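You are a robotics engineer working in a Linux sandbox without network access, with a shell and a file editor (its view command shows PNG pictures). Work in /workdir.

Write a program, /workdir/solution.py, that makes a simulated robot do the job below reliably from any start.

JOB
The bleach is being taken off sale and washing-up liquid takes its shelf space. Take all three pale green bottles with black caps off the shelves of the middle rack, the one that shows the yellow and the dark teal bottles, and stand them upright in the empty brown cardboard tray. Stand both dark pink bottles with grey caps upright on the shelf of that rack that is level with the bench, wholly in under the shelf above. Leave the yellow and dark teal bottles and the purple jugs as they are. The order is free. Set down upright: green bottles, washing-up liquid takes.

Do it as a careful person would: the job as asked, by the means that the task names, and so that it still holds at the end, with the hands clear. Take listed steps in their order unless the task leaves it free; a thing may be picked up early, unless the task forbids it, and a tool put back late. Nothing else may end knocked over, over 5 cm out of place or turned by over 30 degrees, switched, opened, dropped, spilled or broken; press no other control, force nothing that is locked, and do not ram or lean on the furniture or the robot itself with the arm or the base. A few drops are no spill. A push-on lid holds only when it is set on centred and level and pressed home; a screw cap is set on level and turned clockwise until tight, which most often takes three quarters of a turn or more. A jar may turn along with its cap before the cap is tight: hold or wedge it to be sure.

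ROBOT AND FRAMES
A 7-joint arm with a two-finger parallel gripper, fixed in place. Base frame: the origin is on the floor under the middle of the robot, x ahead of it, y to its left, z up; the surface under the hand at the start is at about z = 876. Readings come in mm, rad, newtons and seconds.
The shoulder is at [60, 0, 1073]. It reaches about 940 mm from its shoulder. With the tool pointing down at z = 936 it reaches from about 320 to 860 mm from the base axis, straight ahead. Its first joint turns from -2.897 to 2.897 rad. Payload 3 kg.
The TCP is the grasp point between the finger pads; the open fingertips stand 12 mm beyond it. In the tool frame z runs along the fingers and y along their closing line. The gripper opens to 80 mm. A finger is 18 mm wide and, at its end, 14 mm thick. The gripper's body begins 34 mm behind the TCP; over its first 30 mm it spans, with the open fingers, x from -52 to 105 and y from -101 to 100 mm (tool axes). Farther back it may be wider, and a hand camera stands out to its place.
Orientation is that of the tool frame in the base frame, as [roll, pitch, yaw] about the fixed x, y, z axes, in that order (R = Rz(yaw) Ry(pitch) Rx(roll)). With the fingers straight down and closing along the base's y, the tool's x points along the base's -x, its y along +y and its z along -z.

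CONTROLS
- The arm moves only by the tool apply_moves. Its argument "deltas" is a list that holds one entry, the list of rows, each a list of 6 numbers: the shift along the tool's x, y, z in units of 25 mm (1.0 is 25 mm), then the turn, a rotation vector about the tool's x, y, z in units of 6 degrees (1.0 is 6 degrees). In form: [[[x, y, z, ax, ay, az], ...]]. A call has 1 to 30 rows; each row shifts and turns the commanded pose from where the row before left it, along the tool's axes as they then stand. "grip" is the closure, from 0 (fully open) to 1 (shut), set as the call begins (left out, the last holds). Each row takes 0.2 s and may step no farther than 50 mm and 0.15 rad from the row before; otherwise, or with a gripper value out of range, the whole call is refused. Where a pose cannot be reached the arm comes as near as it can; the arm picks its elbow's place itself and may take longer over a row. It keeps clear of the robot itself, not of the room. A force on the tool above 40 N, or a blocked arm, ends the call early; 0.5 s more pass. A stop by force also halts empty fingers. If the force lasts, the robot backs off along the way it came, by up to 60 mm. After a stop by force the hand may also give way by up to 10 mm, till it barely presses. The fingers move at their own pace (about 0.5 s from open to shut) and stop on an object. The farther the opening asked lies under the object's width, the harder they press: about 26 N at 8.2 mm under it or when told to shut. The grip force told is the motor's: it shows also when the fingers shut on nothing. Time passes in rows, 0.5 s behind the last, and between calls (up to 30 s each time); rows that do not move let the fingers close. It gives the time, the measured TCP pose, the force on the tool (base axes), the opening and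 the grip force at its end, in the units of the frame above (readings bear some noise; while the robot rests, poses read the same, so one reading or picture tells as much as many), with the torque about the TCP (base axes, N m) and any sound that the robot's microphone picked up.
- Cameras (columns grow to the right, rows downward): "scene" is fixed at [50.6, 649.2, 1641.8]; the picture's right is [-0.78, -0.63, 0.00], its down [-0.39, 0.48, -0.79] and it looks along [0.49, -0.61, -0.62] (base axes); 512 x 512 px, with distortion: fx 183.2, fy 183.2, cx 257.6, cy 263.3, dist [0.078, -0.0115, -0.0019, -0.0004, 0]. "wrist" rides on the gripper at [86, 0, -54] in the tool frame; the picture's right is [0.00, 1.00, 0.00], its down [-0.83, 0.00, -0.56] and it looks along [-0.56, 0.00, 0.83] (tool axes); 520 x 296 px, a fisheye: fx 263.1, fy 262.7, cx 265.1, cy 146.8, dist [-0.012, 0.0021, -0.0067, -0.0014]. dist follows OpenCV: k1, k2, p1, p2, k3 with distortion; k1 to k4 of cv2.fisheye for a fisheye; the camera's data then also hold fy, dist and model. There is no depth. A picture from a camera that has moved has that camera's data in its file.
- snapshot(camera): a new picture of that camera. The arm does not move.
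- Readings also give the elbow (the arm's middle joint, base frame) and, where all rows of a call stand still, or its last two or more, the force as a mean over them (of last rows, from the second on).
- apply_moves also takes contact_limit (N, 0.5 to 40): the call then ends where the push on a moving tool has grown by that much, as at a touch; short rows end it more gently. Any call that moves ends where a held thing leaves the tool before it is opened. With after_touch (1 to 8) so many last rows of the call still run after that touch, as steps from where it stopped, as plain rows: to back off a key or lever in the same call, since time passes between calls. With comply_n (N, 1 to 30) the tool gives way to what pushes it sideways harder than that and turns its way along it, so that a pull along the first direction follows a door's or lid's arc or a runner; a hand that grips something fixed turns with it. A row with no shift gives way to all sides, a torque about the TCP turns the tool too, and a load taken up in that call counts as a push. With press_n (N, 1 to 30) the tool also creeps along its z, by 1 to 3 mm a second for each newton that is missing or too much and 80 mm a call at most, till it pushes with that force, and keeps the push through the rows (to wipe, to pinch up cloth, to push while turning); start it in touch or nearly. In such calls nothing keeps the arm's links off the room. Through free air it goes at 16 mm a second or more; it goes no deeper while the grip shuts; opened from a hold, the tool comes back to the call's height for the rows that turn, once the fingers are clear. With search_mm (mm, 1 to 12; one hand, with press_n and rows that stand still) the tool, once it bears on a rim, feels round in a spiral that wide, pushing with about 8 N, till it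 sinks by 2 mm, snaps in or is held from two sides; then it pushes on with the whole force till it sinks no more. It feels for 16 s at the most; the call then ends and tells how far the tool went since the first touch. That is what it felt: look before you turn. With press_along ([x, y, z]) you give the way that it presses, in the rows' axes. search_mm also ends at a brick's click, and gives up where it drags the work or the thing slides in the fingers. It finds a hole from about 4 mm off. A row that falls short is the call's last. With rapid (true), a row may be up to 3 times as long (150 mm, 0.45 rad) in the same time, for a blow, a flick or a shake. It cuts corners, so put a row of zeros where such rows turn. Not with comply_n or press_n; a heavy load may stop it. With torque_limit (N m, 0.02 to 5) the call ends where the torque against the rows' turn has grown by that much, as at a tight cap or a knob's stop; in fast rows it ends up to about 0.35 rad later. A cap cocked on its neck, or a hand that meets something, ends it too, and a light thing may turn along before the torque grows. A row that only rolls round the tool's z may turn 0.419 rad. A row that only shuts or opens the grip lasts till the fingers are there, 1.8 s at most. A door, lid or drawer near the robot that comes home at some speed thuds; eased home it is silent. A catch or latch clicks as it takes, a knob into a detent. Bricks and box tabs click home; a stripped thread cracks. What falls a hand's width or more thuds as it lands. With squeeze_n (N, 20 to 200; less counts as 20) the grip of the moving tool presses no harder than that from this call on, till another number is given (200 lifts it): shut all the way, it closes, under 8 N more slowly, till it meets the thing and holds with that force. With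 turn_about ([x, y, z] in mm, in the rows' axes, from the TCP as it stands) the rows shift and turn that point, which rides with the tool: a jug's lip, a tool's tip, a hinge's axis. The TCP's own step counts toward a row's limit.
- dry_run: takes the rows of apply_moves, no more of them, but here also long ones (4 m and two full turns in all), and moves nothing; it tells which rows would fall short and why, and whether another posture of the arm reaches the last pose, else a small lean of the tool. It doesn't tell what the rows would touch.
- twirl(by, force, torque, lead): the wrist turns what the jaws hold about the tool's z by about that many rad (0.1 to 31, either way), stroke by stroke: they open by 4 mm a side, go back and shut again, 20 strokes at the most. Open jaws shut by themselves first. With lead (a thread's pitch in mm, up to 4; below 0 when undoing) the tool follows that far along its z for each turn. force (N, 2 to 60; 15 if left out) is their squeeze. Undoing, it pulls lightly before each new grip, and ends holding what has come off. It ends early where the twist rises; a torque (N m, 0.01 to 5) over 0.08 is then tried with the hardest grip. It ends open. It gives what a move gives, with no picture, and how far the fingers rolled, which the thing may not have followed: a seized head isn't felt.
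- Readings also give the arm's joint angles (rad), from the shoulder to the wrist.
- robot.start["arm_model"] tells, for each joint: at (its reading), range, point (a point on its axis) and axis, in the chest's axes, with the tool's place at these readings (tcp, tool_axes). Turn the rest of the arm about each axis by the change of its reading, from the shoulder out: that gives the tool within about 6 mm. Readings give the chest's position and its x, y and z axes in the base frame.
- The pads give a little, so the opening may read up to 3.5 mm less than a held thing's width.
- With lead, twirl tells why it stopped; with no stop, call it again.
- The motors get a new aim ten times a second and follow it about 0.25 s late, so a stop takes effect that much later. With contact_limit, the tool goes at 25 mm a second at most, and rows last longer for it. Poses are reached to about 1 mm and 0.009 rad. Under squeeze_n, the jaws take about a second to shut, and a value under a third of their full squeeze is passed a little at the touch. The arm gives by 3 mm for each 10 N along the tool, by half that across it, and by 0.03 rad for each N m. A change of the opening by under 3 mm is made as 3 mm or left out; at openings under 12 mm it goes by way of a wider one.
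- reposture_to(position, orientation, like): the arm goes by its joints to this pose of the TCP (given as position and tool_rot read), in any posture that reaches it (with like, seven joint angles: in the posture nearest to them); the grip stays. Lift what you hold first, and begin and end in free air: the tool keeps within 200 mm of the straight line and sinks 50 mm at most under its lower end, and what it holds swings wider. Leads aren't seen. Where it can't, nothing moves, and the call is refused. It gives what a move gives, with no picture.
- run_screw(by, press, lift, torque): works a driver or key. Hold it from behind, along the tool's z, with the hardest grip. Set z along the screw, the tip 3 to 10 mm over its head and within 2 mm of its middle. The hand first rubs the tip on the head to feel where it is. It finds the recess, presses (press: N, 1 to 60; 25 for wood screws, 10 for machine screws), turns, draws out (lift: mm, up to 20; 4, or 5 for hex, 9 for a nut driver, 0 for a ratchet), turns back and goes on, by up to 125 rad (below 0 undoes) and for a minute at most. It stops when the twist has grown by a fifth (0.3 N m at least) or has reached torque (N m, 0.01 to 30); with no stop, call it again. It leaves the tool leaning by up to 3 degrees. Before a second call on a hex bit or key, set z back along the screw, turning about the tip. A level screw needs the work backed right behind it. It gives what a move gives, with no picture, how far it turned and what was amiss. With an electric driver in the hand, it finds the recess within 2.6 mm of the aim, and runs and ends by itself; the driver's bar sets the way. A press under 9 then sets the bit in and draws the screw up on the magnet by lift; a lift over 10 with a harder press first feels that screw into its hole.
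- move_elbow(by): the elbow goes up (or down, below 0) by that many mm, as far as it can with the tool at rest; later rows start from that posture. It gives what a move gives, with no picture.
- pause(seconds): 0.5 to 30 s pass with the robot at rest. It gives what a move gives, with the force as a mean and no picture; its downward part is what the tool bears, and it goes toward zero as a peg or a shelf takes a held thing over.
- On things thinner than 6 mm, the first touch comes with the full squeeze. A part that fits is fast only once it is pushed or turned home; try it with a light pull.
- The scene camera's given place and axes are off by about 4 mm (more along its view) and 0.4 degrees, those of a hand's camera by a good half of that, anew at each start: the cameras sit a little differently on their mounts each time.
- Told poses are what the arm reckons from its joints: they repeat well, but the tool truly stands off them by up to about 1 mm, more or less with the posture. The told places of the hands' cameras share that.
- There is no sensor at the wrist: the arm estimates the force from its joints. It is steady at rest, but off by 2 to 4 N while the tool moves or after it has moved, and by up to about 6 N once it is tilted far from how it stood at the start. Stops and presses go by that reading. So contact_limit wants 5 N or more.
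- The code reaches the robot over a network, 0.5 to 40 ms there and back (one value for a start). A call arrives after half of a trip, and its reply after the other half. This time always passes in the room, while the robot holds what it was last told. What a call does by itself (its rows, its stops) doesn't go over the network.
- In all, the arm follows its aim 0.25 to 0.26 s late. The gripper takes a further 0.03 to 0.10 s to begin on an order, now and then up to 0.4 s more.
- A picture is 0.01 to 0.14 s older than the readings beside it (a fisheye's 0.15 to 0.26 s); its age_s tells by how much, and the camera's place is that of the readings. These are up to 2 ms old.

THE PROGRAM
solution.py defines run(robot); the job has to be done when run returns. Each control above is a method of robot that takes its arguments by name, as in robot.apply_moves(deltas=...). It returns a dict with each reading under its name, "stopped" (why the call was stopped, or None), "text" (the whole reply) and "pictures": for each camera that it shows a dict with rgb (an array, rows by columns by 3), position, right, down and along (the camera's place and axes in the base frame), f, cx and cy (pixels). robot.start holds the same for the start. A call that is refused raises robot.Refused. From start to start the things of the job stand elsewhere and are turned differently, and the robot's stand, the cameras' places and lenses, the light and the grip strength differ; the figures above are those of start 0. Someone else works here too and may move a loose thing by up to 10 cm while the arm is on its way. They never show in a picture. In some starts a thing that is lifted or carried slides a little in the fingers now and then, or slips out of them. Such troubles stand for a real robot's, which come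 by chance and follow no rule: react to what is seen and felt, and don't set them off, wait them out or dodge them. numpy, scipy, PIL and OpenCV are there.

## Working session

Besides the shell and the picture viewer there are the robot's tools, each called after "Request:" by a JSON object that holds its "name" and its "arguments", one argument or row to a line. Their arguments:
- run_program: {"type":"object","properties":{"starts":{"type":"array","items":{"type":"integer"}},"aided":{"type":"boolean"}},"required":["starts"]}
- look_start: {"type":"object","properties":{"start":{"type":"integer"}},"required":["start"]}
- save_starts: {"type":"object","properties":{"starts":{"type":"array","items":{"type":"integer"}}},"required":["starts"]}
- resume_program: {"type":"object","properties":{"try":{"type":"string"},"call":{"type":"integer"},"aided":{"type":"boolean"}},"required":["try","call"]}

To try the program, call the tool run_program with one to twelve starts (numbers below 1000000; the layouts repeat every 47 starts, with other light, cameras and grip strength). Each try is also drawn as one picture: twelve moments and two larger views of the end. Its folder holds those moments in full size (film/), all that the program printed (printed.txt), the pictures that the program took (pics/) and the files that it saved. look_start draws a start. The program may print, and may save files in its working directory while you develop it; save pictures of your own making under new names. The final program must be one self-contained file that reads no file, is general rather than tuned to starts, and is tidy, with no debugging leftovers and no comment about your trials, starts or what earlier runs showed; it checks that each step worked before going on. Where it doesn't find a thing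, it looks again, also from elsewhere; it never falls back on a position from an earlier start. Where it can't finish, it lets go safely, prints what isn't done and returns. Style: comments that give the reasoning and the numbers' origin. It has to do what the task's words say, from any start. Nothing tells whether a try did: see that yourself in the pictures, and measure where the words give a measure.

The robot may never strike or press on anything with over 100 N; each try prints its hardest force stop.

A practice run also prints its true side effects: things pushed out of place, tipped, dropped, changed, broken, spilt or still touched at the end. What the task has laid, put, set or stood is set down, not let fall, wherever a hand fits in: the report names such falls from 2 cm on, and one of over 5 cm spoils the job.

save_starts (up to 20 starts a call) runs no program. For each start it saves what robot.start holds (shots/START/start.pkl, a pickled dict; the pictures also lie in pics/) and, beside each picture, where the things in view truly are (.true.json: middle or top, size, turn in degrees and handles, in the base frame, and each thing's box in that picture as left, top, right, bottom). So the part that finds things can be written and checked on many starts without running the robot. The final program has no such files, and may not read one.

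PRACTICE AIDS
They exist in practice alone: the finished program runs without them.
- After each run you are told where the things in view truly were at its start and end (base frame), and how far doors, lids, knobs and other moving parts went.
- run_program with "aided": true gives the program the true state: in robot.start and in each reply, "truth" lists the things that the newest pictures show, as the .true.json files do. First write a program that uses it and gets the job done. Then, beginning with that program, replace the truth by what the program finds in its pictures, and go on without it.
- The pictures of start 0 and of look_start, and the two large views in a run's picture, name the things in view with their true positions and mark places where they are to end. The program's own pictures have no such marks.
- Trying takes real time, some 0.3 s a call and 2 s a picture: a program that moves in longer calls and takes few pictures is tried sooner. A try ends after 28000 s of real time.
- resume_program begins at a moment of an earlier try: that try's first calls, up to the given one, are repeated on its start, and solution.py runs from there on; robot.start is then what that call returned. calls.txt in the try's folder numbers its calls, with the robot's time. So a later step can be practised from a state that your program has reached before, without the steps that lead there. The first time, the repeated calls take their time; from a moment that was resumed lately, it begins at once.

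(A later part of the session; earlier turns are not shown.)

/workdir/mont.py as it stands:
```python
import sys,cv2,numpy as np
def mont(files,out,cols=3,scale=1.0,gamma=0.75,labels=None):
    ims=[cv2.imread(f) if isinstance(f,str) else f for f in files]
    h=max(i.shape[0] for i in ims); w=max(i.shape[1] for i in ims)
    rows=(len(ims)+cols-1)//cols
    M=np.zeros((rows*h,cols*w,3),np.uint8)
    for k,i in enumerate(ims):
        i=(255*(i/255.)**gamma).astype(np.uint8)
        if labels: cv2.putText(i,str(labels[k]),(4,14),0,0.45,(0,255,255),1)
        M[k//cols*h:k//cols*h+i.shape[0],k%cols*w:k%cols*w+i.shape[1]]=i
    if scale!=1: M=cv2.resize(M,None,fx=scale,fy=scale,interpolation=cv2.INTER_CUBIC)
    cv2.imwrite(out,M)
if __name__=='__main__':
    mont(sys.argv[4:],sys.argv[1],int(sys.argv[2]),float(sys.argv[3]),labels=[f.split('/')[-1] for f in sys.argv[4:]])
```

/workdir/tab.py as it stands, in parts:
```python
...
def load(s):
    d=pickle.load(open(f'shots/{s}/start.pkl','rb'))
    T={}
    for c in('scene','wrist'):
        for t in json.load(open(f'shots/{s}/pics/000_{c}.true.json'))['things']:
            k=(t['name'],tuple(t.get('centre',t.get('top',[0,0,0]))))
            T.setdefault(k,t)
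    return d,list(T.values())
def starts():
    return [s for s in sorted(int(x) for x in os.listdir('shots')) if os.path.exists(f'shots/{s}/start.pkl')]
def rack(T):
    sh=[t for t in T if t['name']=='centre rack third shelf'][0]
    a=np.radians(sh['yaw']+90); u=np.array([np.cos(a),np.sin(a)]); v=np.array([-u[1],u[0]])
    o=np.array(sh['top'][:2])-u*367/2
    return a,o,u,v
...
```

View /tmp/a.png

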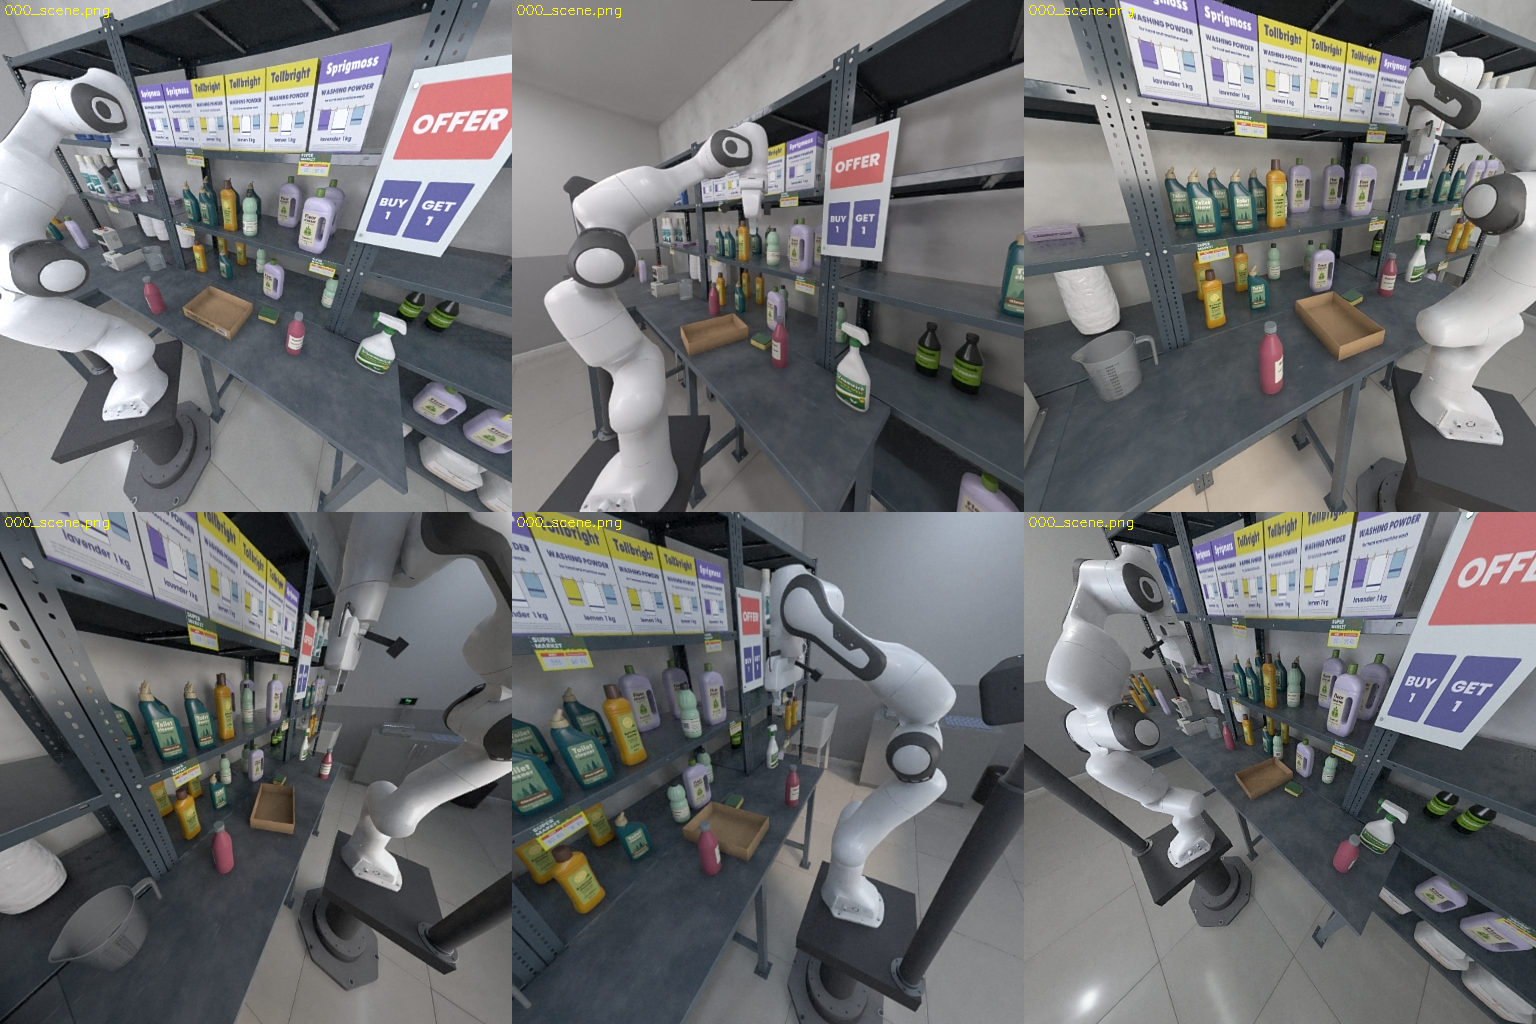

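View /tmp/b.png

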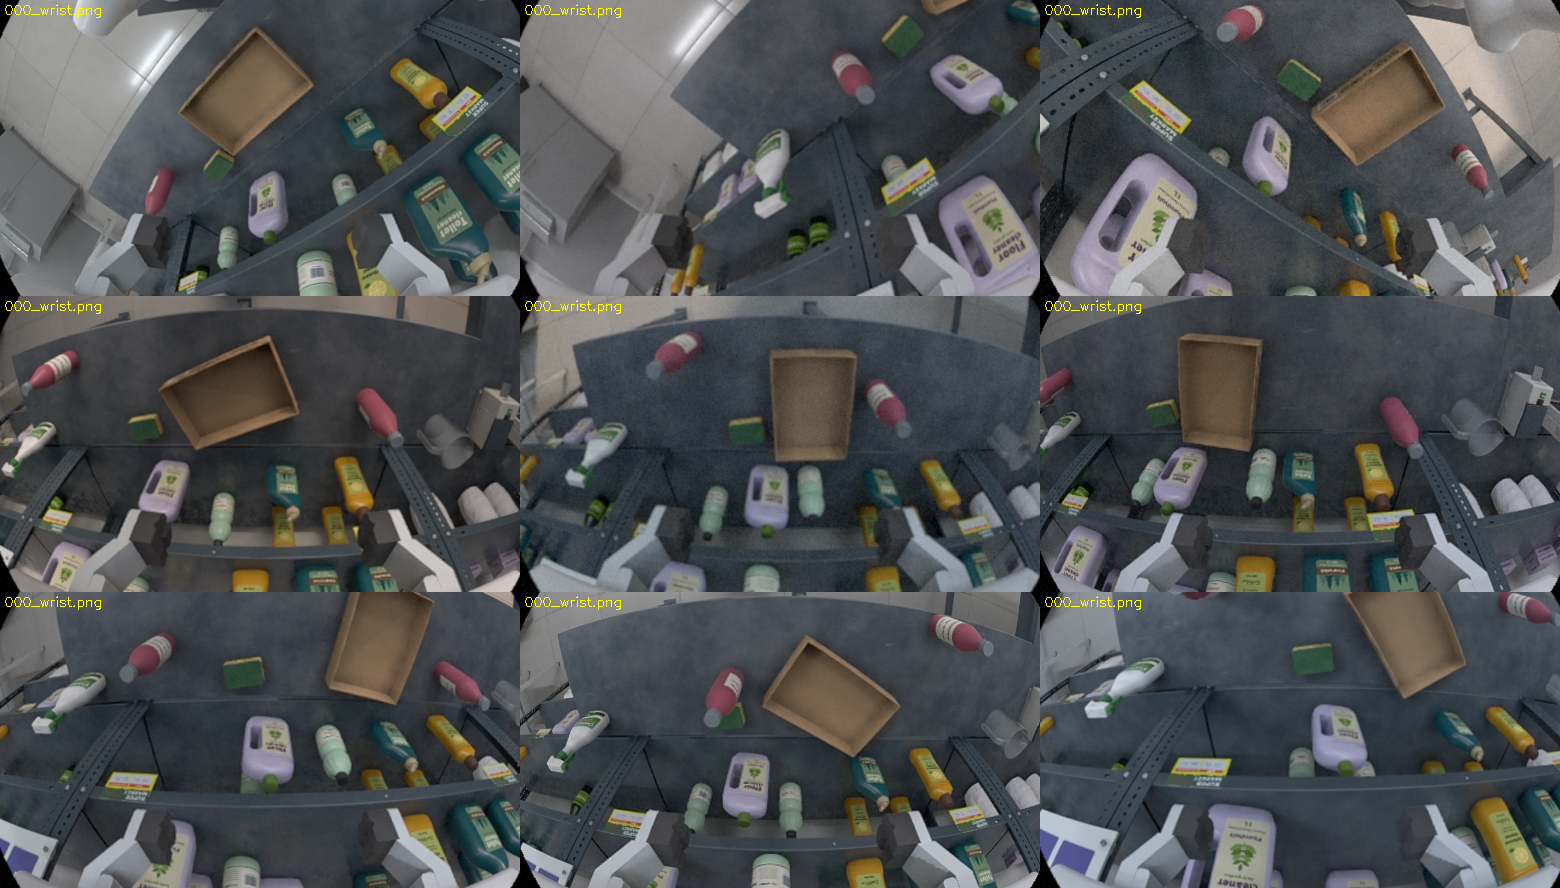

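```bash
cd /workdir && python3 - <<'E'
from tab import *
S={}
for s in starts():
    d,T=load(s)
    try: a,o,u,v=rack(T)
    except: print(s,[ (t['name'],t.get('centre',t.get('top'))) for t in T]); continue
    f=lambda p:'(%4d,%4d)'%((np.array(p[:2])-o)@u,(np.array(p[:2])-o)@v)
    g=sorted([t for t in T if t['name']=='bleach bottle'],key=lambda t:(t['centre'][2],(np.array(t['centre'][:2])-o)@v))
    p=[t for t in T if t['name']=='washing-up liquid bottle']
    tr=[t for t in T if t['name']=='tray'][0]
    if s>24: print('%2d a%3d rob'%(s,np.degrees(a)),f([0,0]),'cam',f(d['pictures']['scene']['position']),'G',' '.join(f(t['centre']) for t in g),'P',' '.join(f(t['centre']) for t in p),'T',f(tr['top']),'%4d'%((tr['yaw']-np.degrees(a))%180),[t['centre'][2] for t in g]==[976,976,1350],tr['size']==[292,192])
    for t in T:
        if 'size' not in t: print(s,t); continue
        if t['name'] in('bleach bottle','washing-up liquid bottle','tray','washing-up liquid cap','centre rack third shelf'): continue
        p=np.array(t.get('centre',t.get('top')))
        S.setdefault((t['name'],int(round((p[:2]-o)@u/20)),int(round((p[:2]-o)@v/20)),int(p[2]/20)),[]).append([(p[:2]-o)@u,(p[:2]-o)@v,p[2],*t['size'][:3],t['yaw']-np.degrees(a)])
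for x in sorted(S): print(x[0],len(S[x]),np.round(np.mean(S[x],0)),np.round(np.std(S[x],0),1)[:2])
E
python3 mont.py /tmp/c.png 1 2.6 shots/4/pics/000_scene.png
```

```text
25 [('bleach bottle', [755.0, 380.0, 976.0]), ('tray', [255.0, 331.0, 880.0]), ('bleach bottle', [535.0, 611.0, 976.0]), ('bleach bottle', [561.0, 606.0, 1350.0]), ('washing-up liquid bottle', [614.0, 127.0, 982.0]), ('washing-up liquid bottle', [187.0, 605.0, 982.0]), ('bathroom cleaner cap', [399.0, 635.0, 1475.0]), ('bathroom cleaner bottle', [399.0, 635.0, 1363.0]), ('lemon washing powder box', [487.0, 507.0, 1713.0])]
26 a 45 rob (-674, -65) cam (-977,-679) G (  88,-320) (  45, -24) ( 156,-162) P (-207,-433) ( -44, 204) T (-266,-101)   98 True True
27 a 45 rob (-725, -14) cam (-335, 302) G ( 295,-411) ( 140,  23) ( 162, -26) P ( -91,-572) ( -80, 284) T (-198,  25)  108 True True
27 {'name': 'sponge', 'centre': [598.0, 301.0, 892.0], 'corners': [[651.0, 297.0, 879.0], [580.0, 351.0, 879.0], [544.0, 304.0, 893.0], [615.0, 250.0, 905.0]], 'top_z': 908.0, 'box': [282, 258, 301, 277]}
28 a 45 rob (-674, -14) cam (-871,-522) G ( 320,-427) ( 227,  87) ( 109,-185) P (-266,-522) ( -44, 377) T (-182,  21)  137 True True
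28 {'name': 'sponge', 'centre': [562.0, 265.0, 892.0], 'corners': [[616.0, 262.0, 879.0], [544.0, 316.0, 879.0], [508.0, 268.0, 893.0], [580.0, 214.0, 905.0]], 'top_z': 908.0, 'box': [274, 283, 297, 300]}
29 a  0 rob (-724,  36) cam (-673, 535) G (  49,-456) ( 118,  81) ( 105, -85) P (-183,-529) (-218, 447) T (-197, 196)   28 True True
30 a-45 rob (-575,-214) cam (-878, 400) G ( 230,-468) ( 182,-213) ( 165,-136) P ( -49,-471) (-184, 257) T (-307,  24)   97 True True
31 a-45 rob (-575,-214) cam (-644, 421) G ( 135,-434) ( 231,  48) (  34, -64) P (-224,-258) (-173, 333) T (-267, 101)  173 True True
32 a  0 rob (-575,-215) cam (-524, 284) G ( 126,-432) ( 115,  46) ( 187, -28) P (-220,-428) ( -61, 250) T (-309, -28)   74 True True
33 a 45 rob (-675, -14) cam (-745,-650) G ( 206,-417) ( 271,  30) ( 118,-108) P (-169,-559) (-171, 489) T (-293, -24)   90 True True
34 a-45 rob (-575,-214) cam (-772, 294) G ( 225,-364) ( 163, -42) ( 126,-132) P (-161,-516) (-109, 340) T (-213,  74)   41 True True
35 a  0 rob (-575,-214) cam (-524, 435) G ( 242,-365) ( 222, -77) ( 172, -90) P (-282,-644) (-138, 472) T (-275,  48)   62 True True
36 a-45 rob (-625,-264) cam (-695, 371) G ( 290,-278) ( 194,-161) ( 175,  -8) P (-214,-497) (-175, 434) T (-272,  37)  110 True True
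bathroom cleaner bottle 1 [ 49. 386. 989.  75.  46. 226. -86.] [0. 0.]
bathroom cleaner bottle 13 [  56.  102. 1363.   75.   46.  226.  -88.] [0.5 0.6]
bathroom cleaner cap 1 [  49.  386. 1101.   37.   37.   35.  -86.] [0. 0.]
bathroom cleaner cap 19 [  56.  102. 1475.   37.   37.   35.  -88.] [0.5 0.5]
bleach cap 1 [  34. -162. 1446.   31.   31.   20.  -28.] [0. 0.]
bleach cap 1 [  30.  -89. 1446.   31.   31.   20.   -3.] [0. 0.]
bleach cap 1 [  34.  -64. 1446.   31.   31.   20.   23.] [0. 0.]
bleach cap 2 [  58.  -37. 1446.   31.   31.   20.   35.] [4.5 6.3]
bleach cap 1 [  58.  -23. 1446.   31.   31.   20.   19.] [0. 0.]
bleach cap 1 [  52.   -4. 1446.   31.   31.   20.  -67.] [0. 0.]
bleach cap 1 [ 104. -221. 1446.   31.   31.   20.  135.] [0. 0.]
bleach cap 1 [ 104.  -56. 1446.   31.   31.   20.  173.] [0. 0.]
bleach cap 1 [ 116.  -62. 1446.   31.   31.   20.  -11.] [0. 0.]
bleach cap 1 [ 170. -220. 1446.   31.   31.   20.   21.] [0. 0.]
bleach tray 1 [-294.  -25.  906.  300.  200.   60.   90.] [0. 0.]
bleach tray 1 [-198.   25.  906.  300.  200.   60.  108.] [0. 0.]
bleach tray 1 [-183.   21.  906.  300.  200.   60. -223.] [0. 0.]
floor cleaner cap 13 [  53. -343. 1489.   33.   33.   28.  -98.] [0.4 0.5]
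floor cleaner cap 2 [  72. -161. 1115.   33.   33.   28.  -98.] [0. 0.]
floor cleaner cap 1 [ 260. -345. 1489.   33.   33.   28.  -94.] [0. 0.]
floor cleaner jug 15 [  52. -348. 1371.  117.   58.  243.  -98.] [0.4 0.2]
floor cleaner jug 2 [  71. -167.  997.  117.   58.  243.  -98.] [0.  0.7]
lavender washing powder box 9 [  28. -365. 1713.  150.   55.  200.  -90.] [0.5 0.6]
lavender washing powder box 3 [  28.  256. 1713.  150.   55.  200.  -89.] [0.5 0.3]
lemon washing powder box 14 [  26. -205. 1713.  150.   55.  200.  -89.] [0.4 0.4]
lemon washing powder box 10 [  28.  -51. 1713.  150.   55.  200.  -90.] [0.6 0.4]
lemon washing powder box 3 [  26.  104. 1713.  150.   55.  200.  -90.] [0.3 0.3]
price card 10 [-9.000e+00 -4.190e+02  1.215e+03  1.000e+02  6.800e+01  1.000e+00
 -9.000e+01] [0.4 0.6]
price card 17 [-9.000e+00 -3.170e+02  1.583e+03  1.000e+02  6.300e+01  1.000e+00
 -9.000e+01] [0.5 0.4]
price card 13 [-9.000e+00  2.160e+02  1.583e+03  1.000e+02  6.200e+01  1.000e+00
 -9.000e+01] [0.3 0.4]
price card 2 [-9.000e+00  3.740e+02  1.214e+03  1.000e+02  7.000e+01  1.000e+00
 -9.000e+01] [0.5 0. ]
toilet cleaner bottle 5 [  46.  239. 1343.   94.   49.  187.  -93.] [0.4 0.3]
toilet cleaner bottle 1 [  56.  369. 1343.   94.   49.  187.  -94.] [0. 0.]
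toilet cleaner cap 9 [  47.  260. 1444.   36.   34.   40.  -93.] [0.6 0.3]
toilet cleaner cap 3 [  56.  390. 1444.   36.   34.   40.  -94.] [0.4 0.4]
toilet cleaner cap 1 [  78.  204. 1070.   36.   34.   40.  -96.] [0. 0.]
```

View /tmp/c.png

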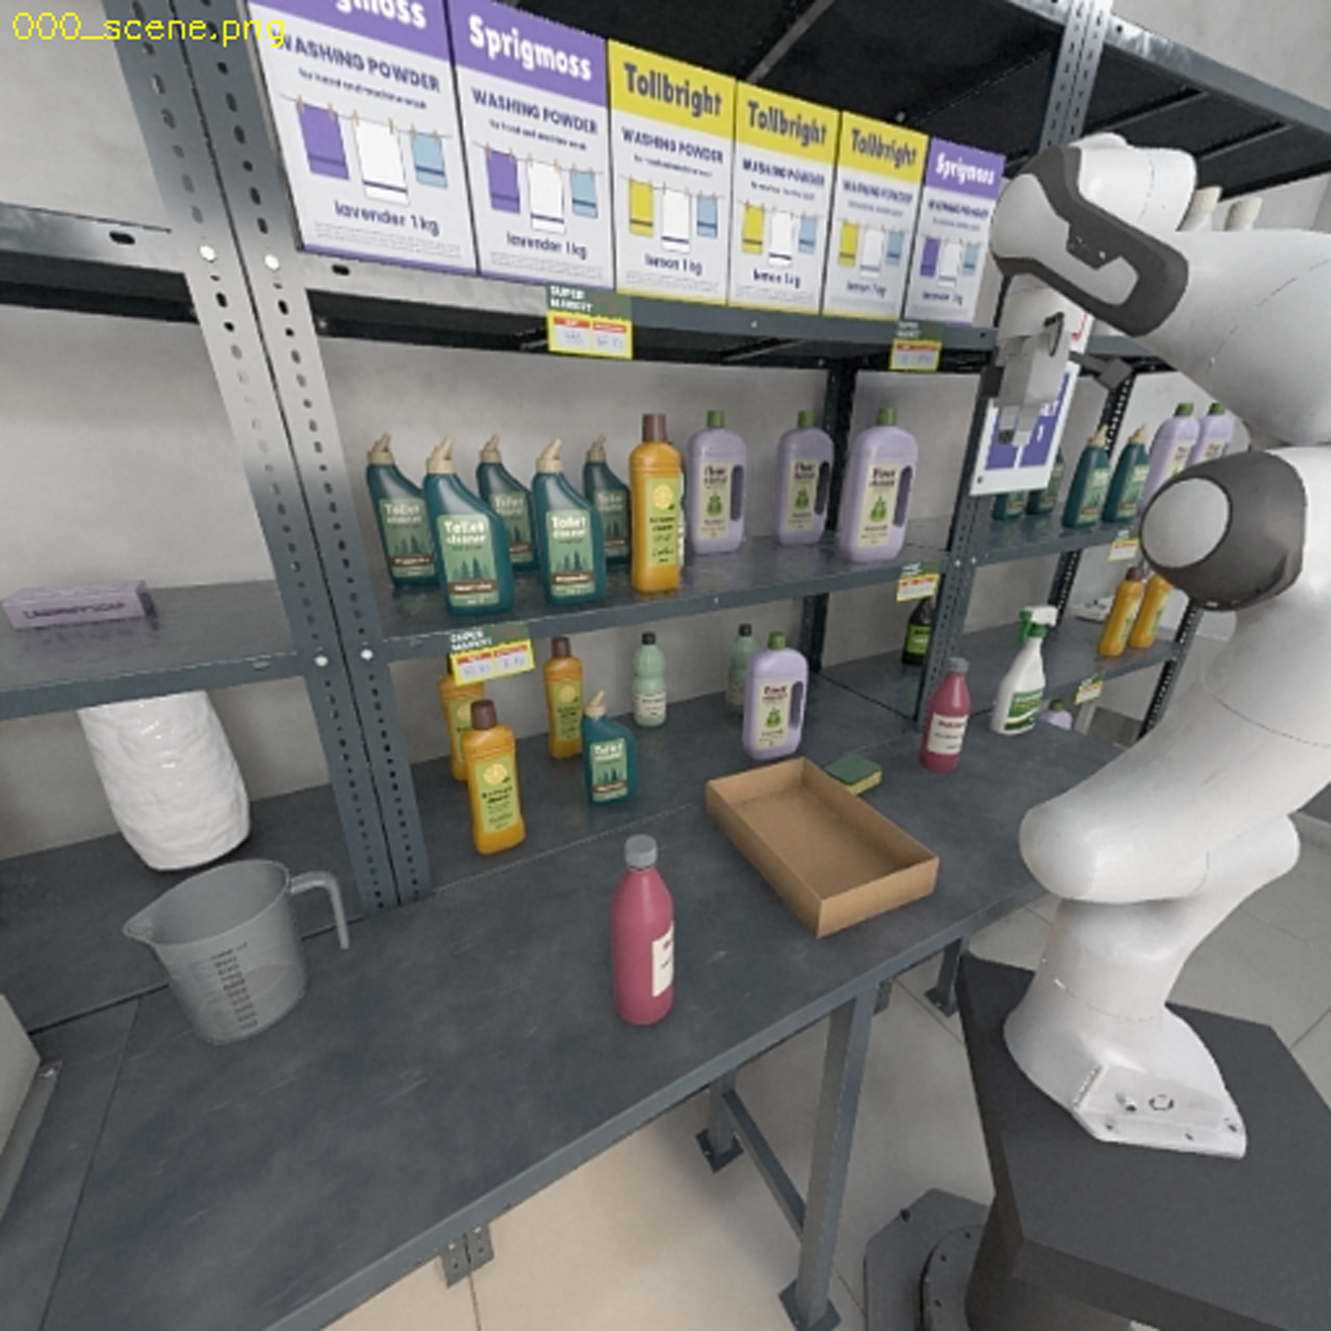

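```bash
cd /workdir && python3 - <<'E'
from tab import *
for s in starts():
    d,T=load(s)
    sh=np.array(d['arm_model']['point'][0])+np.array(d['chest position'])
    g=[t for t in T if t['name']=='bleach bottle']
    p=[t for t in T if t['name']=='washing-up liquid bottle']
    tr=[t for t in T if t['name']=='tray'][0]
    D=lambda c:int(np.hypot(c[0]-sh[0],c[1]-sh[1]))
    print(s,sh.round(),'lo',sorted(D(t['centre']) for t in g if t['centre'][2]<1000),'up',[D(t['centre']) for t in g if t['centre'][2]>1000],'P',sorted(D(t['centre']) for t in p),'T',D(tr['top']), d['position'])
E
python3 - <<'E'
import cv2,numpy as np,sys
sys.path.insert(0,'/workdir')
from mont import mont
L=[]
for s,(x,y) in [(6,(350,130)),(2,(235,165)),(4,(395,130)),(9,(150,140)),(1,(130,160)),(7,(280,130))]:
    i=cv2.imread(f'/workdir/shots/{s}/pics/000_scene.png')[max(y-70,0):y+70,x-70:x+70]
    L.append(cv2.resize(i,None,fx=3.3,fy=3.3,interpolation=cv2.INTER_CUBIC))
mont(L,'/tmp/a.png',3)
E
```

```text
0 [  60.    0. 1073.] lo [834, 874] up [722] P [396, 708] T 387 [271.1, -198.3, 1461.1]
1 [  60.    0. 1073.] lo [843, 934] up [651] P [329, 628] T 388 [205.2, 265.4, 1485.3]
2 [  60.    0. 1073.] lo [873, 913] up [743] P [501, 831] T 545 [344.7, 183.1, 1461.4]
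3 [  60.    0. 1073.] lo [756, 782] up [738] P [484, 563] T 479 [123.6, 312.1, 1484.7]
4 [  60.   -0. 1073.] lo [794, 859] up [720] P [479, 535] T 366 [199.5, -337.1, 1461.5]
5 [  60.    0. 1073.] lo [821, 875] up [754] P [316, 715] T 437 [301.7, 226.4, 1461.8]
6 [  60.    0. 1073.] lo [828, 833] up [797] P [524, 615] T 430 [301.0, 148.4, 1461.5]
7 [  60.   -0. 1073.] lo [740, 884] up [706] P [435, 486] T 493 [332.4, -51.3, 1461.4]
8 [  60.   -0. 1073.] lo [812, 830] up [629] P [473, 667] T 440 [400.4, -78.3, 1461.2]
9 [  60.   -0. 1073.] lo [697, 797] up [765] P [690, 716] T 466 [350.0, 212.9, 1461.7]
10 [  60.   -0. 1073.] lo [722, 813] up [736] P [426, 760] T 527 [396.2, 91.0, 1461.6]
11 [  60.    0. 1073.] lo [779, 794] up [621] P [376, 637] T 530 [271.2, 198.0, 1461.5]
12 [  60.    0. 1073.] lo [734, 801] up [718] P [326, 578] T 396 [381.3, -30.5, 1462.4]
13 [  60.    0. 1073.] lo [880, 888] up [761] P [259, 761] T 358 [217.2, 256.2, 1461.0]
14 [  60.    0. 1073.] lo [751, 757] up [686] P [570, 655] T 478 [320.5, 194.3, 1461.6]
15 [  60.    0. 1073.] lo [831, 864] up [690] P [525, 700] T 395 [75.4, 327.0, 1461.9]
16 [  60.   -0. 1073.] lo [784, 862] up [673] P [428, 826] T 513 [334.3, 33.2, 1461.5]
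17 [  60.   -0. 1073.] lo [853, 863] up [796] P [596, 655] T 451 [387.5, -131.1, 1461.6]
18 [  60.    0. 1073.] lo [777, 822] up [755] P [517, 683] T 440 [88.2, 324.3, 1461.2]
19 [  60.   -0. 1073.] lo [807, 817] up [750] P [522, 628] T 463 [27.6, 334.9, 1461.3]
20 [  60.    0. 1073.] lo [737, 855] up [668] P [464, 637] T 395 [37.4, 334.1, 1460.8]
21 [  60.    0. 1073.] lo [709, 866] up [855] P [407, 897] T 509 [316.4, 112.9, 1482.4]
23 [  60.    0. 1073.] lo [782, 832] up [640] P [369, 692] T 395 [392.0, -142.2, 1461.5]
24 [  60.   -0. 1073.] lo [680, 860] up [702] P [418, 728] T 489 [335.7, -1.8, 1494.2]
25 [  60.    0. 1073.] lo [773, 792] up [786] P [568, 618] T 384 [208.3, 263.8, 1461.2]
26 [  60.    0. 1073.] lo [683, 751] up [790] P [535, 665] T 366 [250.6, 223.4, 1512.2]
27 [  60.    0. 1073.] lo [827, 1040] up [845] P [692, 783] T 491 [424.0, 200.6, 1148.7]
28 [  60.    0. 1073.] lo [871, 1022] up [752] P [592, 731] T 456 [289.5, 273.3, 1218.6]
29 [  60.   -0. 1073.] lo [784, 867] up [779] P [606, 742] T 493 [319.3, 106.1, 1493.6]
30 [  60.    0. 1073.] lo [716, 819] up [699] P [552, 569] T 298 [330.1, -59.0, 1462.3]
31 [  60.   -0. 1073.] lo [717, 795] up [577] P [320, 619] T 381 [326.9, -184.0, 1461.7]
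32 [  60.   -0. 1073.] lo [677, 683] up [727] P [363, 650] T 278 [357.8, -136.0, 1461.4]
33 [  60.    0. 1073.] lo [909, 913] up [753] P [683, 715] T 340 [38.0, 420.5, 1126.3]
34 [  60.   -0. 1073.] lo [708, 781] up [660] P [506, 664] T 403 [407.4, 83.8, 1461.5]
35 [  60.    0. 1073.] lo [750, 773] up [699] P [489, 782] T 355 [315.5, -115.1, 1500.1]
36 [  60.    0. 1073.] lo [780, 875] up [787] P [459, 772] T 404 [202.9, -267.6, 1461.4]
```

View /tmp/a.png

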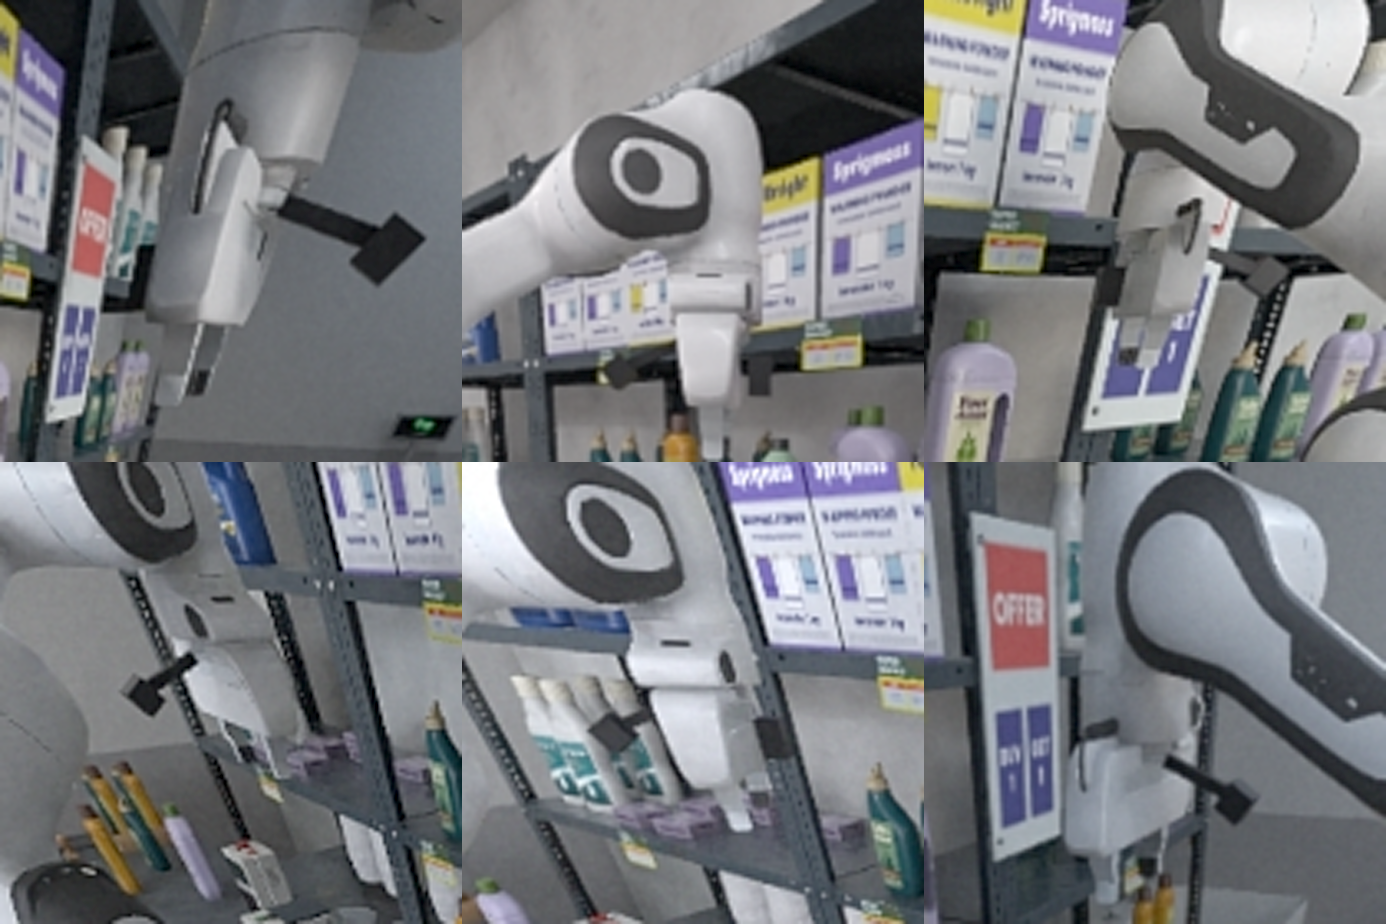

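```bash
cd /workdir && python3 mont.py /tmp/a.png 3 1 shots/{27,28,33}/pics/000_scene.png shots/{27,28,33}/pics/000_wrist.png; python3 - <<'E'
from tab import *
for s in (27,28,33):
    d,T=load(s); print(d['text']); print([(t['name'],t.get('centre',t.get('top'))) for t in T if 'bleach' in t['name']])
E
```

```text
clock: 0.0
position: [424.0, 200.6, 1148.7]
tool_rot: [-3.142, 0.0, -3.141]
wrist_force: [0.0, 0.0, 0.0]
moment: [0.0, 0.0, 0.0]
grip_width: 80.1
grip_force: 0.0
joint angles: [0.464, -0.45, 0.033, 2.328, 0.016, 1.264, 0.49]
elbow: [1.9, -26.0, 1393.0]
chest position: [-0.0, -0.0, 1073.0]
chest axes: [[1.0, 0.0, 0.0], [0.0, 1.0, 0.0], [0.0, 0.0, 1.0]]
[('bleach bottle', [1002.0, 441.0, 976.0]), ('bleach bottle', [585.0, 639.0, 976.0]), ('bleach bottle', [636.0, 619.0, 1350.0]), ('bleach tray', [344.0, 401.0, 906.0])]
clock: 0.0
position: [289.5, 273.3, 1218.6]
tool_rot: [3.142, 0.0, -3.141]
wrist_force: [0.0, 0.0, 0.0]
moment: [0.0, 0.0, 0.0]
grip_width: 80.0
grip_force: 0.1
joint angles: [0.771, -0.635, 0.073, 2.292, 0.044, 1.485, 0.827]
elbow: [-31.0, -80.0, 1376.1]
chest position: [0.0, 0.0, 1073.0]
chest axes: [[1.0, 0.0, 0.0], [0.0, 1.0, 0.0], [0.0, 0.0, 1.0]]
[('bleach bottle', [996.0, 412.0, 976.0]), ('bleach bottle', [566.0, 710.0, 976.0]), ('bleach bottle', [676.0, 433.0, 1350.0]), ('bleach tray', [323.0, 373.0, 906.0])]
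clock: 0.0
position: [38.0, 420.5, 1126.3]
tool_rot: [-3.14, 0.0, -3.14]
wrist_force: [0.0, 0.0, 0.0]
moment: [0.0, 0.0, 0.0]
grip_width: 79.9
grip_force: 0.0
joint angles: [1.094, -0.476, 0.461, 2.356, 0.218, 1.227, 1.433]
elbow: [-8.8, -54.0, 1388.2]
chest position: [0.1, 0.0, 1073.2]
chest axes: [[1.0, 0.0004, 0.0], [-0.0004, 1.0, 0.0], [0.0, 0.0, 1.0]]
[('bleach bottle', [908.0, 339.0, 976.0]), ('bleach bottle', [638.0, 702.0, 976.0]), ('bleach bottle', [628.0, 495.0, 1350.0]), ('bleach tray', [277.0, 263.0, 906.0])]
```

View /tmp/a.png

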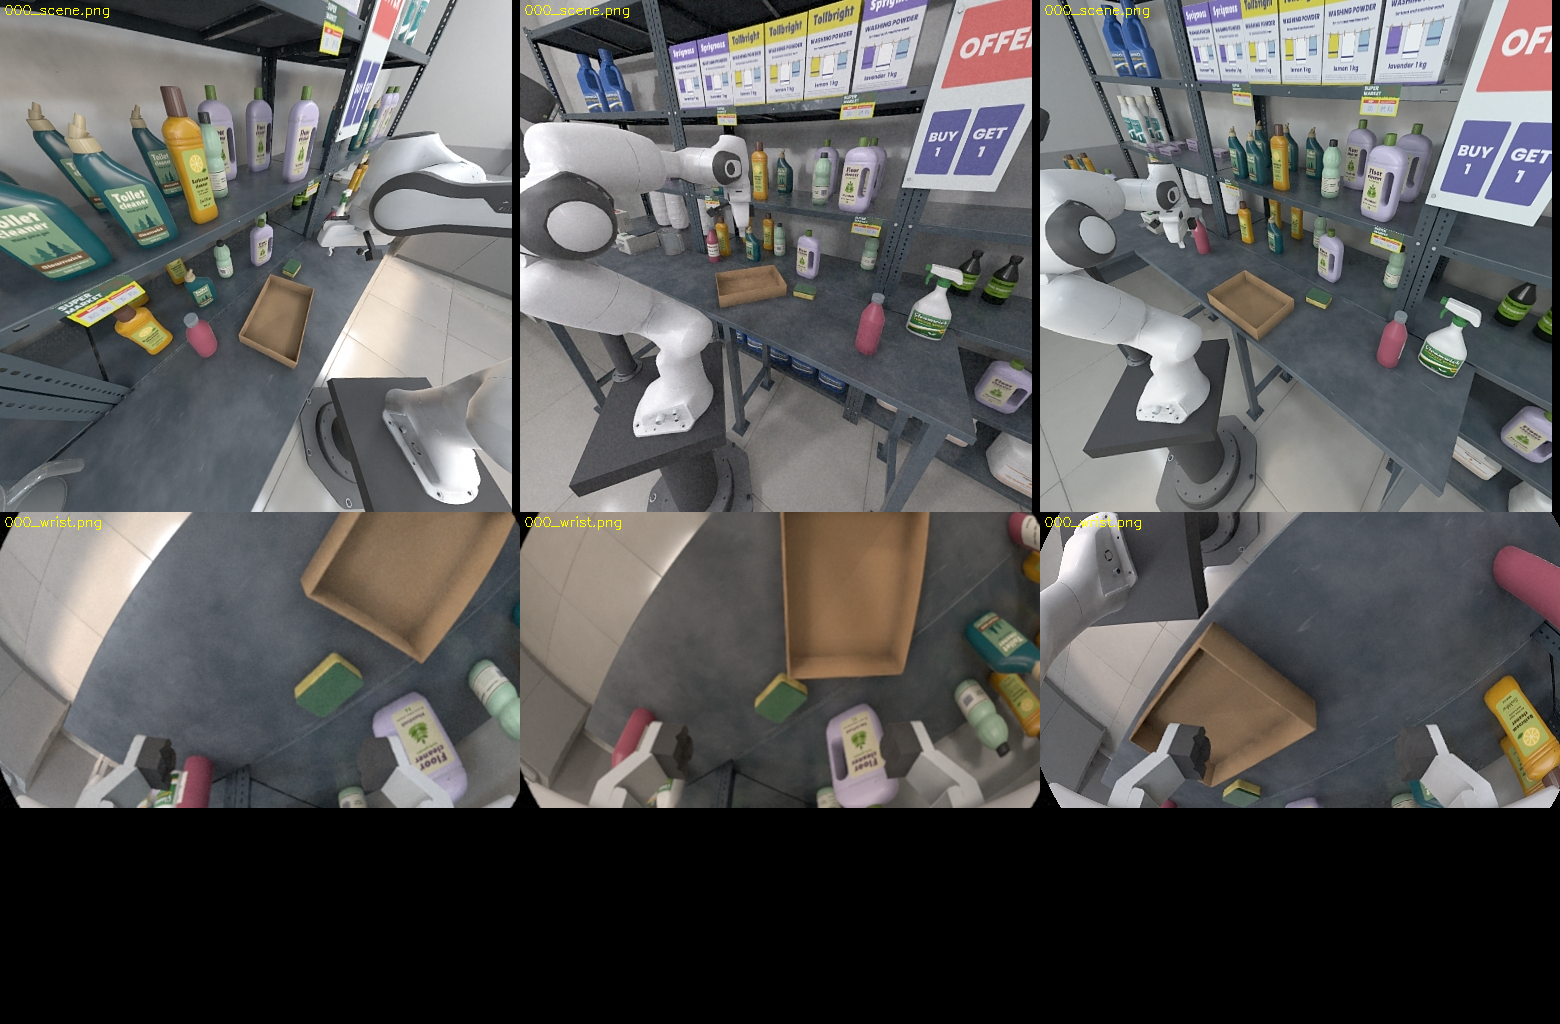

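```bash
mkdir -p /workdir/dev && cd /workdir && cat > dev/kin0.py <<'E'
import numpy as np
from scipy.spatial.transform import Rotation as Rot
# nominal Panda, modified DH
DH=[(0,0,0),(0,0,-np.pi/2),(0,316,np.pi/2),(82.5,0,np.pi/2),(-82.5,384,-np.pi/2),(0,0,np.pi/2),(88,0,np.pi/2)]
def topanda(r): return np.array([r[0],r[1],r[2],-r[3],r[4],np.pi-r[5],r[6]+np.pi/4])
def frames(r,tcp=207.):
    q=topanda(r); T=np.eye(4); T[:3,3]=[60,0,1073]; out=[]
    for (a,d,al),t in zip(DH,q):
        ca,sa,ct,st=np.cos(al),np.sin(al),np.cos(t),np.sin(t)
        T=T@np.array([[ct,-st,0,a],[st*ca,ct*ca,-sa,-d*sa],[st*sa,ct*sa,ca,d*ca],[0,0,0,1]]); out.append(T)
    E=np.eye(4); E[:3,:3]=Rot.from_euler('z',-np.pi/4+np.pi).as_matrix(); E[2,3]=tcp
    out.append(T@E); return out
E
python3 - <<'E'
import sys; sys.path.insert(0,'dev')
from tab import *; from kin0 import *
np.set_printoptions(precision=3,suppress=True,linewidth=150)
for s in (0,1,27,33,4):
    d,T=load(s); m=d['arm_model']; F=frames(np.array(m['at']))
    print(F[-1][:3,3]-d['position'],F[3][:3,3]-d['elbow'],Rot.from_matrix(F[-1][:3,:3]@np.array(m['tool_axes'])).as_rotvec(), np.abs(np.array([f[:3,3] for f in F[:7]])-[0,0,1073]-m['point']).max(1))
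    print(np.array([f[:3,2]@a for f,a in zip(F,m['axis'])]))
    w=d['pictures']['wrist']; R=Rot.from_euler('xyz',d['tool_rot']).as_matrix(); print(R.T@(w['position']-d['position']),R.T@w['along'],w['f'],w['cx'],w['cy'],w['dist'],w['rgb'].shape,d['pictures']['scene']['dist'])
E
```

```text
[ 0.019 -0.034  0.128] [ 0.288  0.501 -0.652] [-0.  0. -0.] [  0.      0.      0.044   0.048   0.066   0.066 106.928]
[ 1.  1.  1. -1.  1. -1.  1.]
[ 85.309  -0.667 -54.529] [-0.563 -0.001  0.826] 263.1 265.1 146.8 [-0.012  0.002 -0.007 -0.001] (296, 520, 3) [ 0.078 -0.011 -0.002 -0.     0.   ]
[ 0.221 -0.116  0.23 ] [-0.363  0.339 -0.156] [-0. -0.  0.] [  0.      0.      0.03    0.044   0.048   0.048 107.03 ]
[ 1.  1.  1. -1.  1. -1.  1.]
[ 85.799   0.614 -54.6  ] [-0.562  0.     0.827] 263.1 265.1 146.8 [-0.012  0.002 -0.007 -0.001] (296, 520, 3) [ 0.078 -0.011 -0.002 -0.     0.   ]
[0.072 0.033 0.133] [0.134 0.011 0.354] [ 0. -0. -0.] [  0.      0.      0.028   0.046   0.034   0.034 107.033]
[ 1.  1.  1. -1.  1. -1.  1.]
[ 85.9     0.873 -54.5  ] [-0.562  0.     0.828] 263.1 265.1 146.8 [-0.012  0.002 -0.007 -0.001] (296, 520, 3) [ 0.078 -0.011 -0.002 -0.     0.   ]
[0.303 0.18  0.121] [-0.081  0.443 -0.479] [-0. -0. -0.] [  0.      0.      0.035   0.043   0.08    0.08  107.02 ]
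[ 1.  1.  1. -1.  1. -1.  1.]
[ 85.598   1.35  -54.402] [-0.562  0.001  0.827] 263.1 265.1 146.8 [-0.012  0.002 -0.007 -0.001] (296, 520, 3) [ 0.078 -0.011 -0.002 -0.     0.   ]
[-0.073  0.119 -0.02 ] [-0.091  0.202  0.435] [-0. -0. -0.] [  0.      0.      0.036   0.035   0.054   0.054 107.08 ]
[ 1.  1.  1. -1.  1. -1.  1.]
[ 85.1    -0.473 -54.4  ] [-0.562  0.     0.827] 263.1 265.1 146.8 [-0.012  0.002 -0.007 -0.001] (296, 520, 3) [ 0.078 -0.011 -0.002 -0.     0.   ]
```

```bash
cd /workdir && cat > dev/kin.py <<'E'
import numpy as np
from scipy.spatial.transform import Rotation as Rot
SH=np.array([60.,0,1073])
LO=np.array([-2.86234,-1.72788,-2.86234,0.10472,-2.86234,-0.57596,-3.64774]); HI=np.array([2.86234,1.72788,2.86234,3.03687,2.86234,3.12414,2.07694])
DH=[(0,0,0),(0,0,-1),(0,316,1),(82.5,0,1),(-82.5,384,-1),(0,0,1),(88,0,1)]
SIGN=np.array([1,1,1,-1,1,-1,1.]); OFF=np.array([0,0,0,0,0,np.pi,np.pi])
def fk(q):
    """q (N,7) -> R (N,8,3,3), P (N,8,3); frame 7 is the tool"""
    q=np.atleast_2d(q); t=q*SIGN+OFF; c,s=np.cos(t)[...,None],np.sin(t)[...,None]; n=len(q)
    R=np.empty((n,8,3,3)); P=np.empty((n,8,3))
    x,y,z=np.eye(3); p=SH
    for i,(a,d,al) in enumerate(DH):
        if al: y,z=al*z,-al*y
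        p=p+a*x+d*z
        x,y=c[:,i]*x+s[:,i]*y,c[:,i]*y-s[:,i]*x
        R[:,i,:,0]=x;R[:,i,:,1]=y;R[:,i,:,2]=z;P[:,i]=p
    R[:,7]=R[:,6];P[:,7]=p+207*z
    return R,P
def ik(p,Rt,q,iters=60):
    q=np.array(np.atleast_2d(q),float)
    for _ in range(iters):
        R,P=fk(q); z=R[:,:7,:,2]*SIGN[:,None]
        J=np.concatenate([np.cross(z,P[:,7:]-P[:,:7]),200*z],2).transpose(0,2,1)
        e=np.concatenate([p-P[:,7],200*Rot.from_matrix(Rt@R[:,7].transpose(0,2,1)).as_rotvec()],1)
        dq=(J.transpose(0,2,1)@np.linalg.solve(J@J.transpose(0,2,1)+25*np.eye(6),e[...,None]))[...,0]
        dq*=np.minimum(1,.4/(np.abs(dq).max(1,keepdims=True)+1e-9))
        q=np.clip(q+dq,LO+.03,HI-.03)
    return q,np.linalg.norm(e,axis=1)
def tool(yaw,pitch,up):
    z=np.array([np.cos(yaw)*np.cos(pitch),np.sin(yaw)*np.cos(pitch),-np.sin(pitch)])
    y=np.array([-np.sin(yaw),np.cos(yaw),0])*(-1 if up else 1)
    return np.stack([np.cross(y,z),y,z],1)
E
cat > solution.py <<'E'
import sys,pickle,time
sys.path.insert(0,'/workdir/dev')
from kin import *
def run(robot):
    log=[]
    q=np.array(robot.start['joint angles'])
    def go(qn):
        nonlocal q
        R,P=fk(qn); t=time.time()
        r=robot.reposture_to(position=P[0,7].tolist(),orientation=Rot.from_matrix(R[0,7]).as_euler('xyz').tolist(),like=list(map(float,qn)))
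        q=np.array(r['joint angles']); print('go',np.round(qn,2),'err',np.round(q-qn,3),r['clock'],r['stopped'],round(time.time()-t,2),np.round(P[0,7]-r['position'],1))
        return r
    def snap(c='wrist'):
        t=time.time(); r=robot.snapshot(camera=c); log.append(r); print('snap',round(time.time()-t,2))
    home=np.array([0,-1.0,0,2.5,0,0.8,0])
    print(go(home)['text'])
    robot.pause(seconds=0.5); snap(); snap('scene')
    for a in (0.9,1.8,2.7,1.4,0,-0.9,-1.8,-2.7,-1.4,0):
        h=home.copy(); h[0]=a; go(h)
        if abs(a) in(0.9,1.8,2.7): robot.pause(seconds=0.5); snap()
    for p,yaw,pitch in [((560,0,1120),0,.55),((560,-250,1120),0,.55),((560,-450,1120),0,.55),((560,-200,1480),0,.55),((560,0,1480),0,.55),((560,250,1480),0,.55),((540,250,1160),0,.55)]:
        qn,e=ik(np.array(p,float),tool(yaw,pitch+.2,False),q); print(e)
        go(qn[0]); robot.pause(seconds=0.5); snap()
    snap('scene')
    pickle.dump(log,open('log.pkl','wb'))
E
python3 - <<'E'
import sys; sys.path.insert(0,'dev')
from kin import *; import kin0
q=np.array([0,-1.0,0,2.5,0,0.8,0]); R,P=fk(q); print(P[0].round(),R[0,7].round(2)); print(kin0.frames(q)[-1].round(2))
for p,yaw,pitch in [((560,0,1120),0,.55),((560,-250,1120),0,.55),((560,-450,1120),0,.55),((560,-200,1480),0,.55),((560,0,1480),0,.55),((560,250,1480),0,.55),((540,250,1160),0,.55)]:
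    q,e=ik(np.array(p,float),tool(yaw,pitch+.2,False),q); print(q.round(2),e)
E
```

```text
[[  60.    0. 1073.]
 [  60.    0. 1073.]
 [-206.    0. 1244.]
 [-161.    0. 1313.]
 [ 216.    0. 1423.]
 [ 216.    0. 1423.]
 [ 275.    0. 1488.]
 [ 429.    0. 1350.]] [[-0.67 -0.    0.75]
 [-0.    1.    0.  ]
 [-0.75 -0.   -0.67]]
[[-6.70000e-01  0.00000e+00  7.50000e-01  4.28870e+02]
 [-0.00000e+00  1.00000e+00 -0.00000e+00 -0.00000e+00]
 [-7.50000e-01 -0.00000e+00 -6.70000e-01  1.35032e+03]
 [ 0.00000e+00  0.00000e+00  0.00000e+00  1.00000e+00]]
[[ 0.   -0.41 -0.    2.72 -0.    0.01 -0.  ]] [8.41123715e-14]
[[ 0.58 -0.46 -1.05  2.49  0.09  0.16 -0.66]] [4.74064784e-13]
[[ 1.07 -0.54 -1.73  2.02  0.14  0.43 -0.97]] [4.47226739e-14]
[[ 0.27 -0.4  -0.54  1.68  0.04  1.02 -0.33]] [1.90978478e-13]
[[ 0.22 -0.47 -0.15  1.81 -0.14  0.98  0.09]] [5.16119829e-14]
[[ 0.2  -0.26  0.3   1.58 -0.34  1.09  0.57]] [1.10473903e-13]
[[ 0.01 -0.38  0.46  2.46 -0.62  0.34  1.02]] [7.6144688e-14]
```

Request:
{"name": "run_program", "arguments": {
  "starts": [6],
  "aided": true
}}

```text
start 6: the program crashed; ended at 0 s after 1 calls; force stops 0; side effects: none; picture: runs/003_start6/film.png
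truly, at the start (base frame, mm): bleach bottle middle [868.0, -205.0, 976.0], turned -70.0 degrees; tray top [487.0, 55.0, 880.0], turned -68.0 degrees; bleach bottle middle [889.0, 3.0, 976.0], turned -65.0 degrees; bleach bottle middle [835.0, -188.0, 1350.0], turned -86.0 degrees; washing-up liquid bottle middle [350.0, -437.0, 982.0], turned -140.0 degrees; centre rack third shelf top [858.0, 15.0, 876.0], turned -90.0 degrees; washing-up liquid bottle middle [503.0, 427.0, 982.0], turned 83.0 degrees; price card middle [666.0, 231.0, 1583.0], turned -90.0 degrees; bathroom cleaner cap middle [731.0, 116.0, 1475.0], turned -88.0 degrees; toilet cleaner cap middle [722.0, 275.0, 1444.0], turned -93.0 degrees; bathroom cleaner bottle middle [731.0, 116.0, 1363.0], turned -88.0 degrees
truly, at the end (base frame, mm): bleach bottle middle [868.0, -205.0, 976.0], turned -70.0 degrees; tray top [487.0, 55.0, 880.0], turned -68.0 degrees; bleach bottle middle [889.0, 3.0, 976.0], turned -65.0 degrees; bleach bottle middle [835.0, -188.0, 1350.0], turned -86.0 degrees; washing-up liquid bottle middle [350.0, -437.0, 982.0], turned -140.0 degrees; centre rack third shelf top [858.0, 15.0, 876.0], turned -90.0 degrees; washing-up liquid bottle middle [503.0, 427.0, 982.0], turned 83.0 degrees; price card middle [666.0, 231.0, 1583.0], turned -90.0 degrees; bathroom cleaner cap middle [731.0, 116.0, 1475.0], turned -88.0 degrees; toilet cleaner cap middle [722.0, 275.0, 1444.0], turned -93.0 degrees; bathroom cleaner bottle middle [731.0, 116.0, 1363.0], turned -88.0 degrees
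Traceback (most recent call last):
  File "solution.py", line 16, in run
    print(go(home)['text'])
          ~~^^^^^^
  File "solution.py", line 10, in go
    r=robot.reposture_to(position=P[0,7].tolist(),orientation=Rot.from_matrix(R[0,7]).as_euler('xyz').tolist(),like=list(map(float,qn)))
Refused: it found no way there; nothing moved
```

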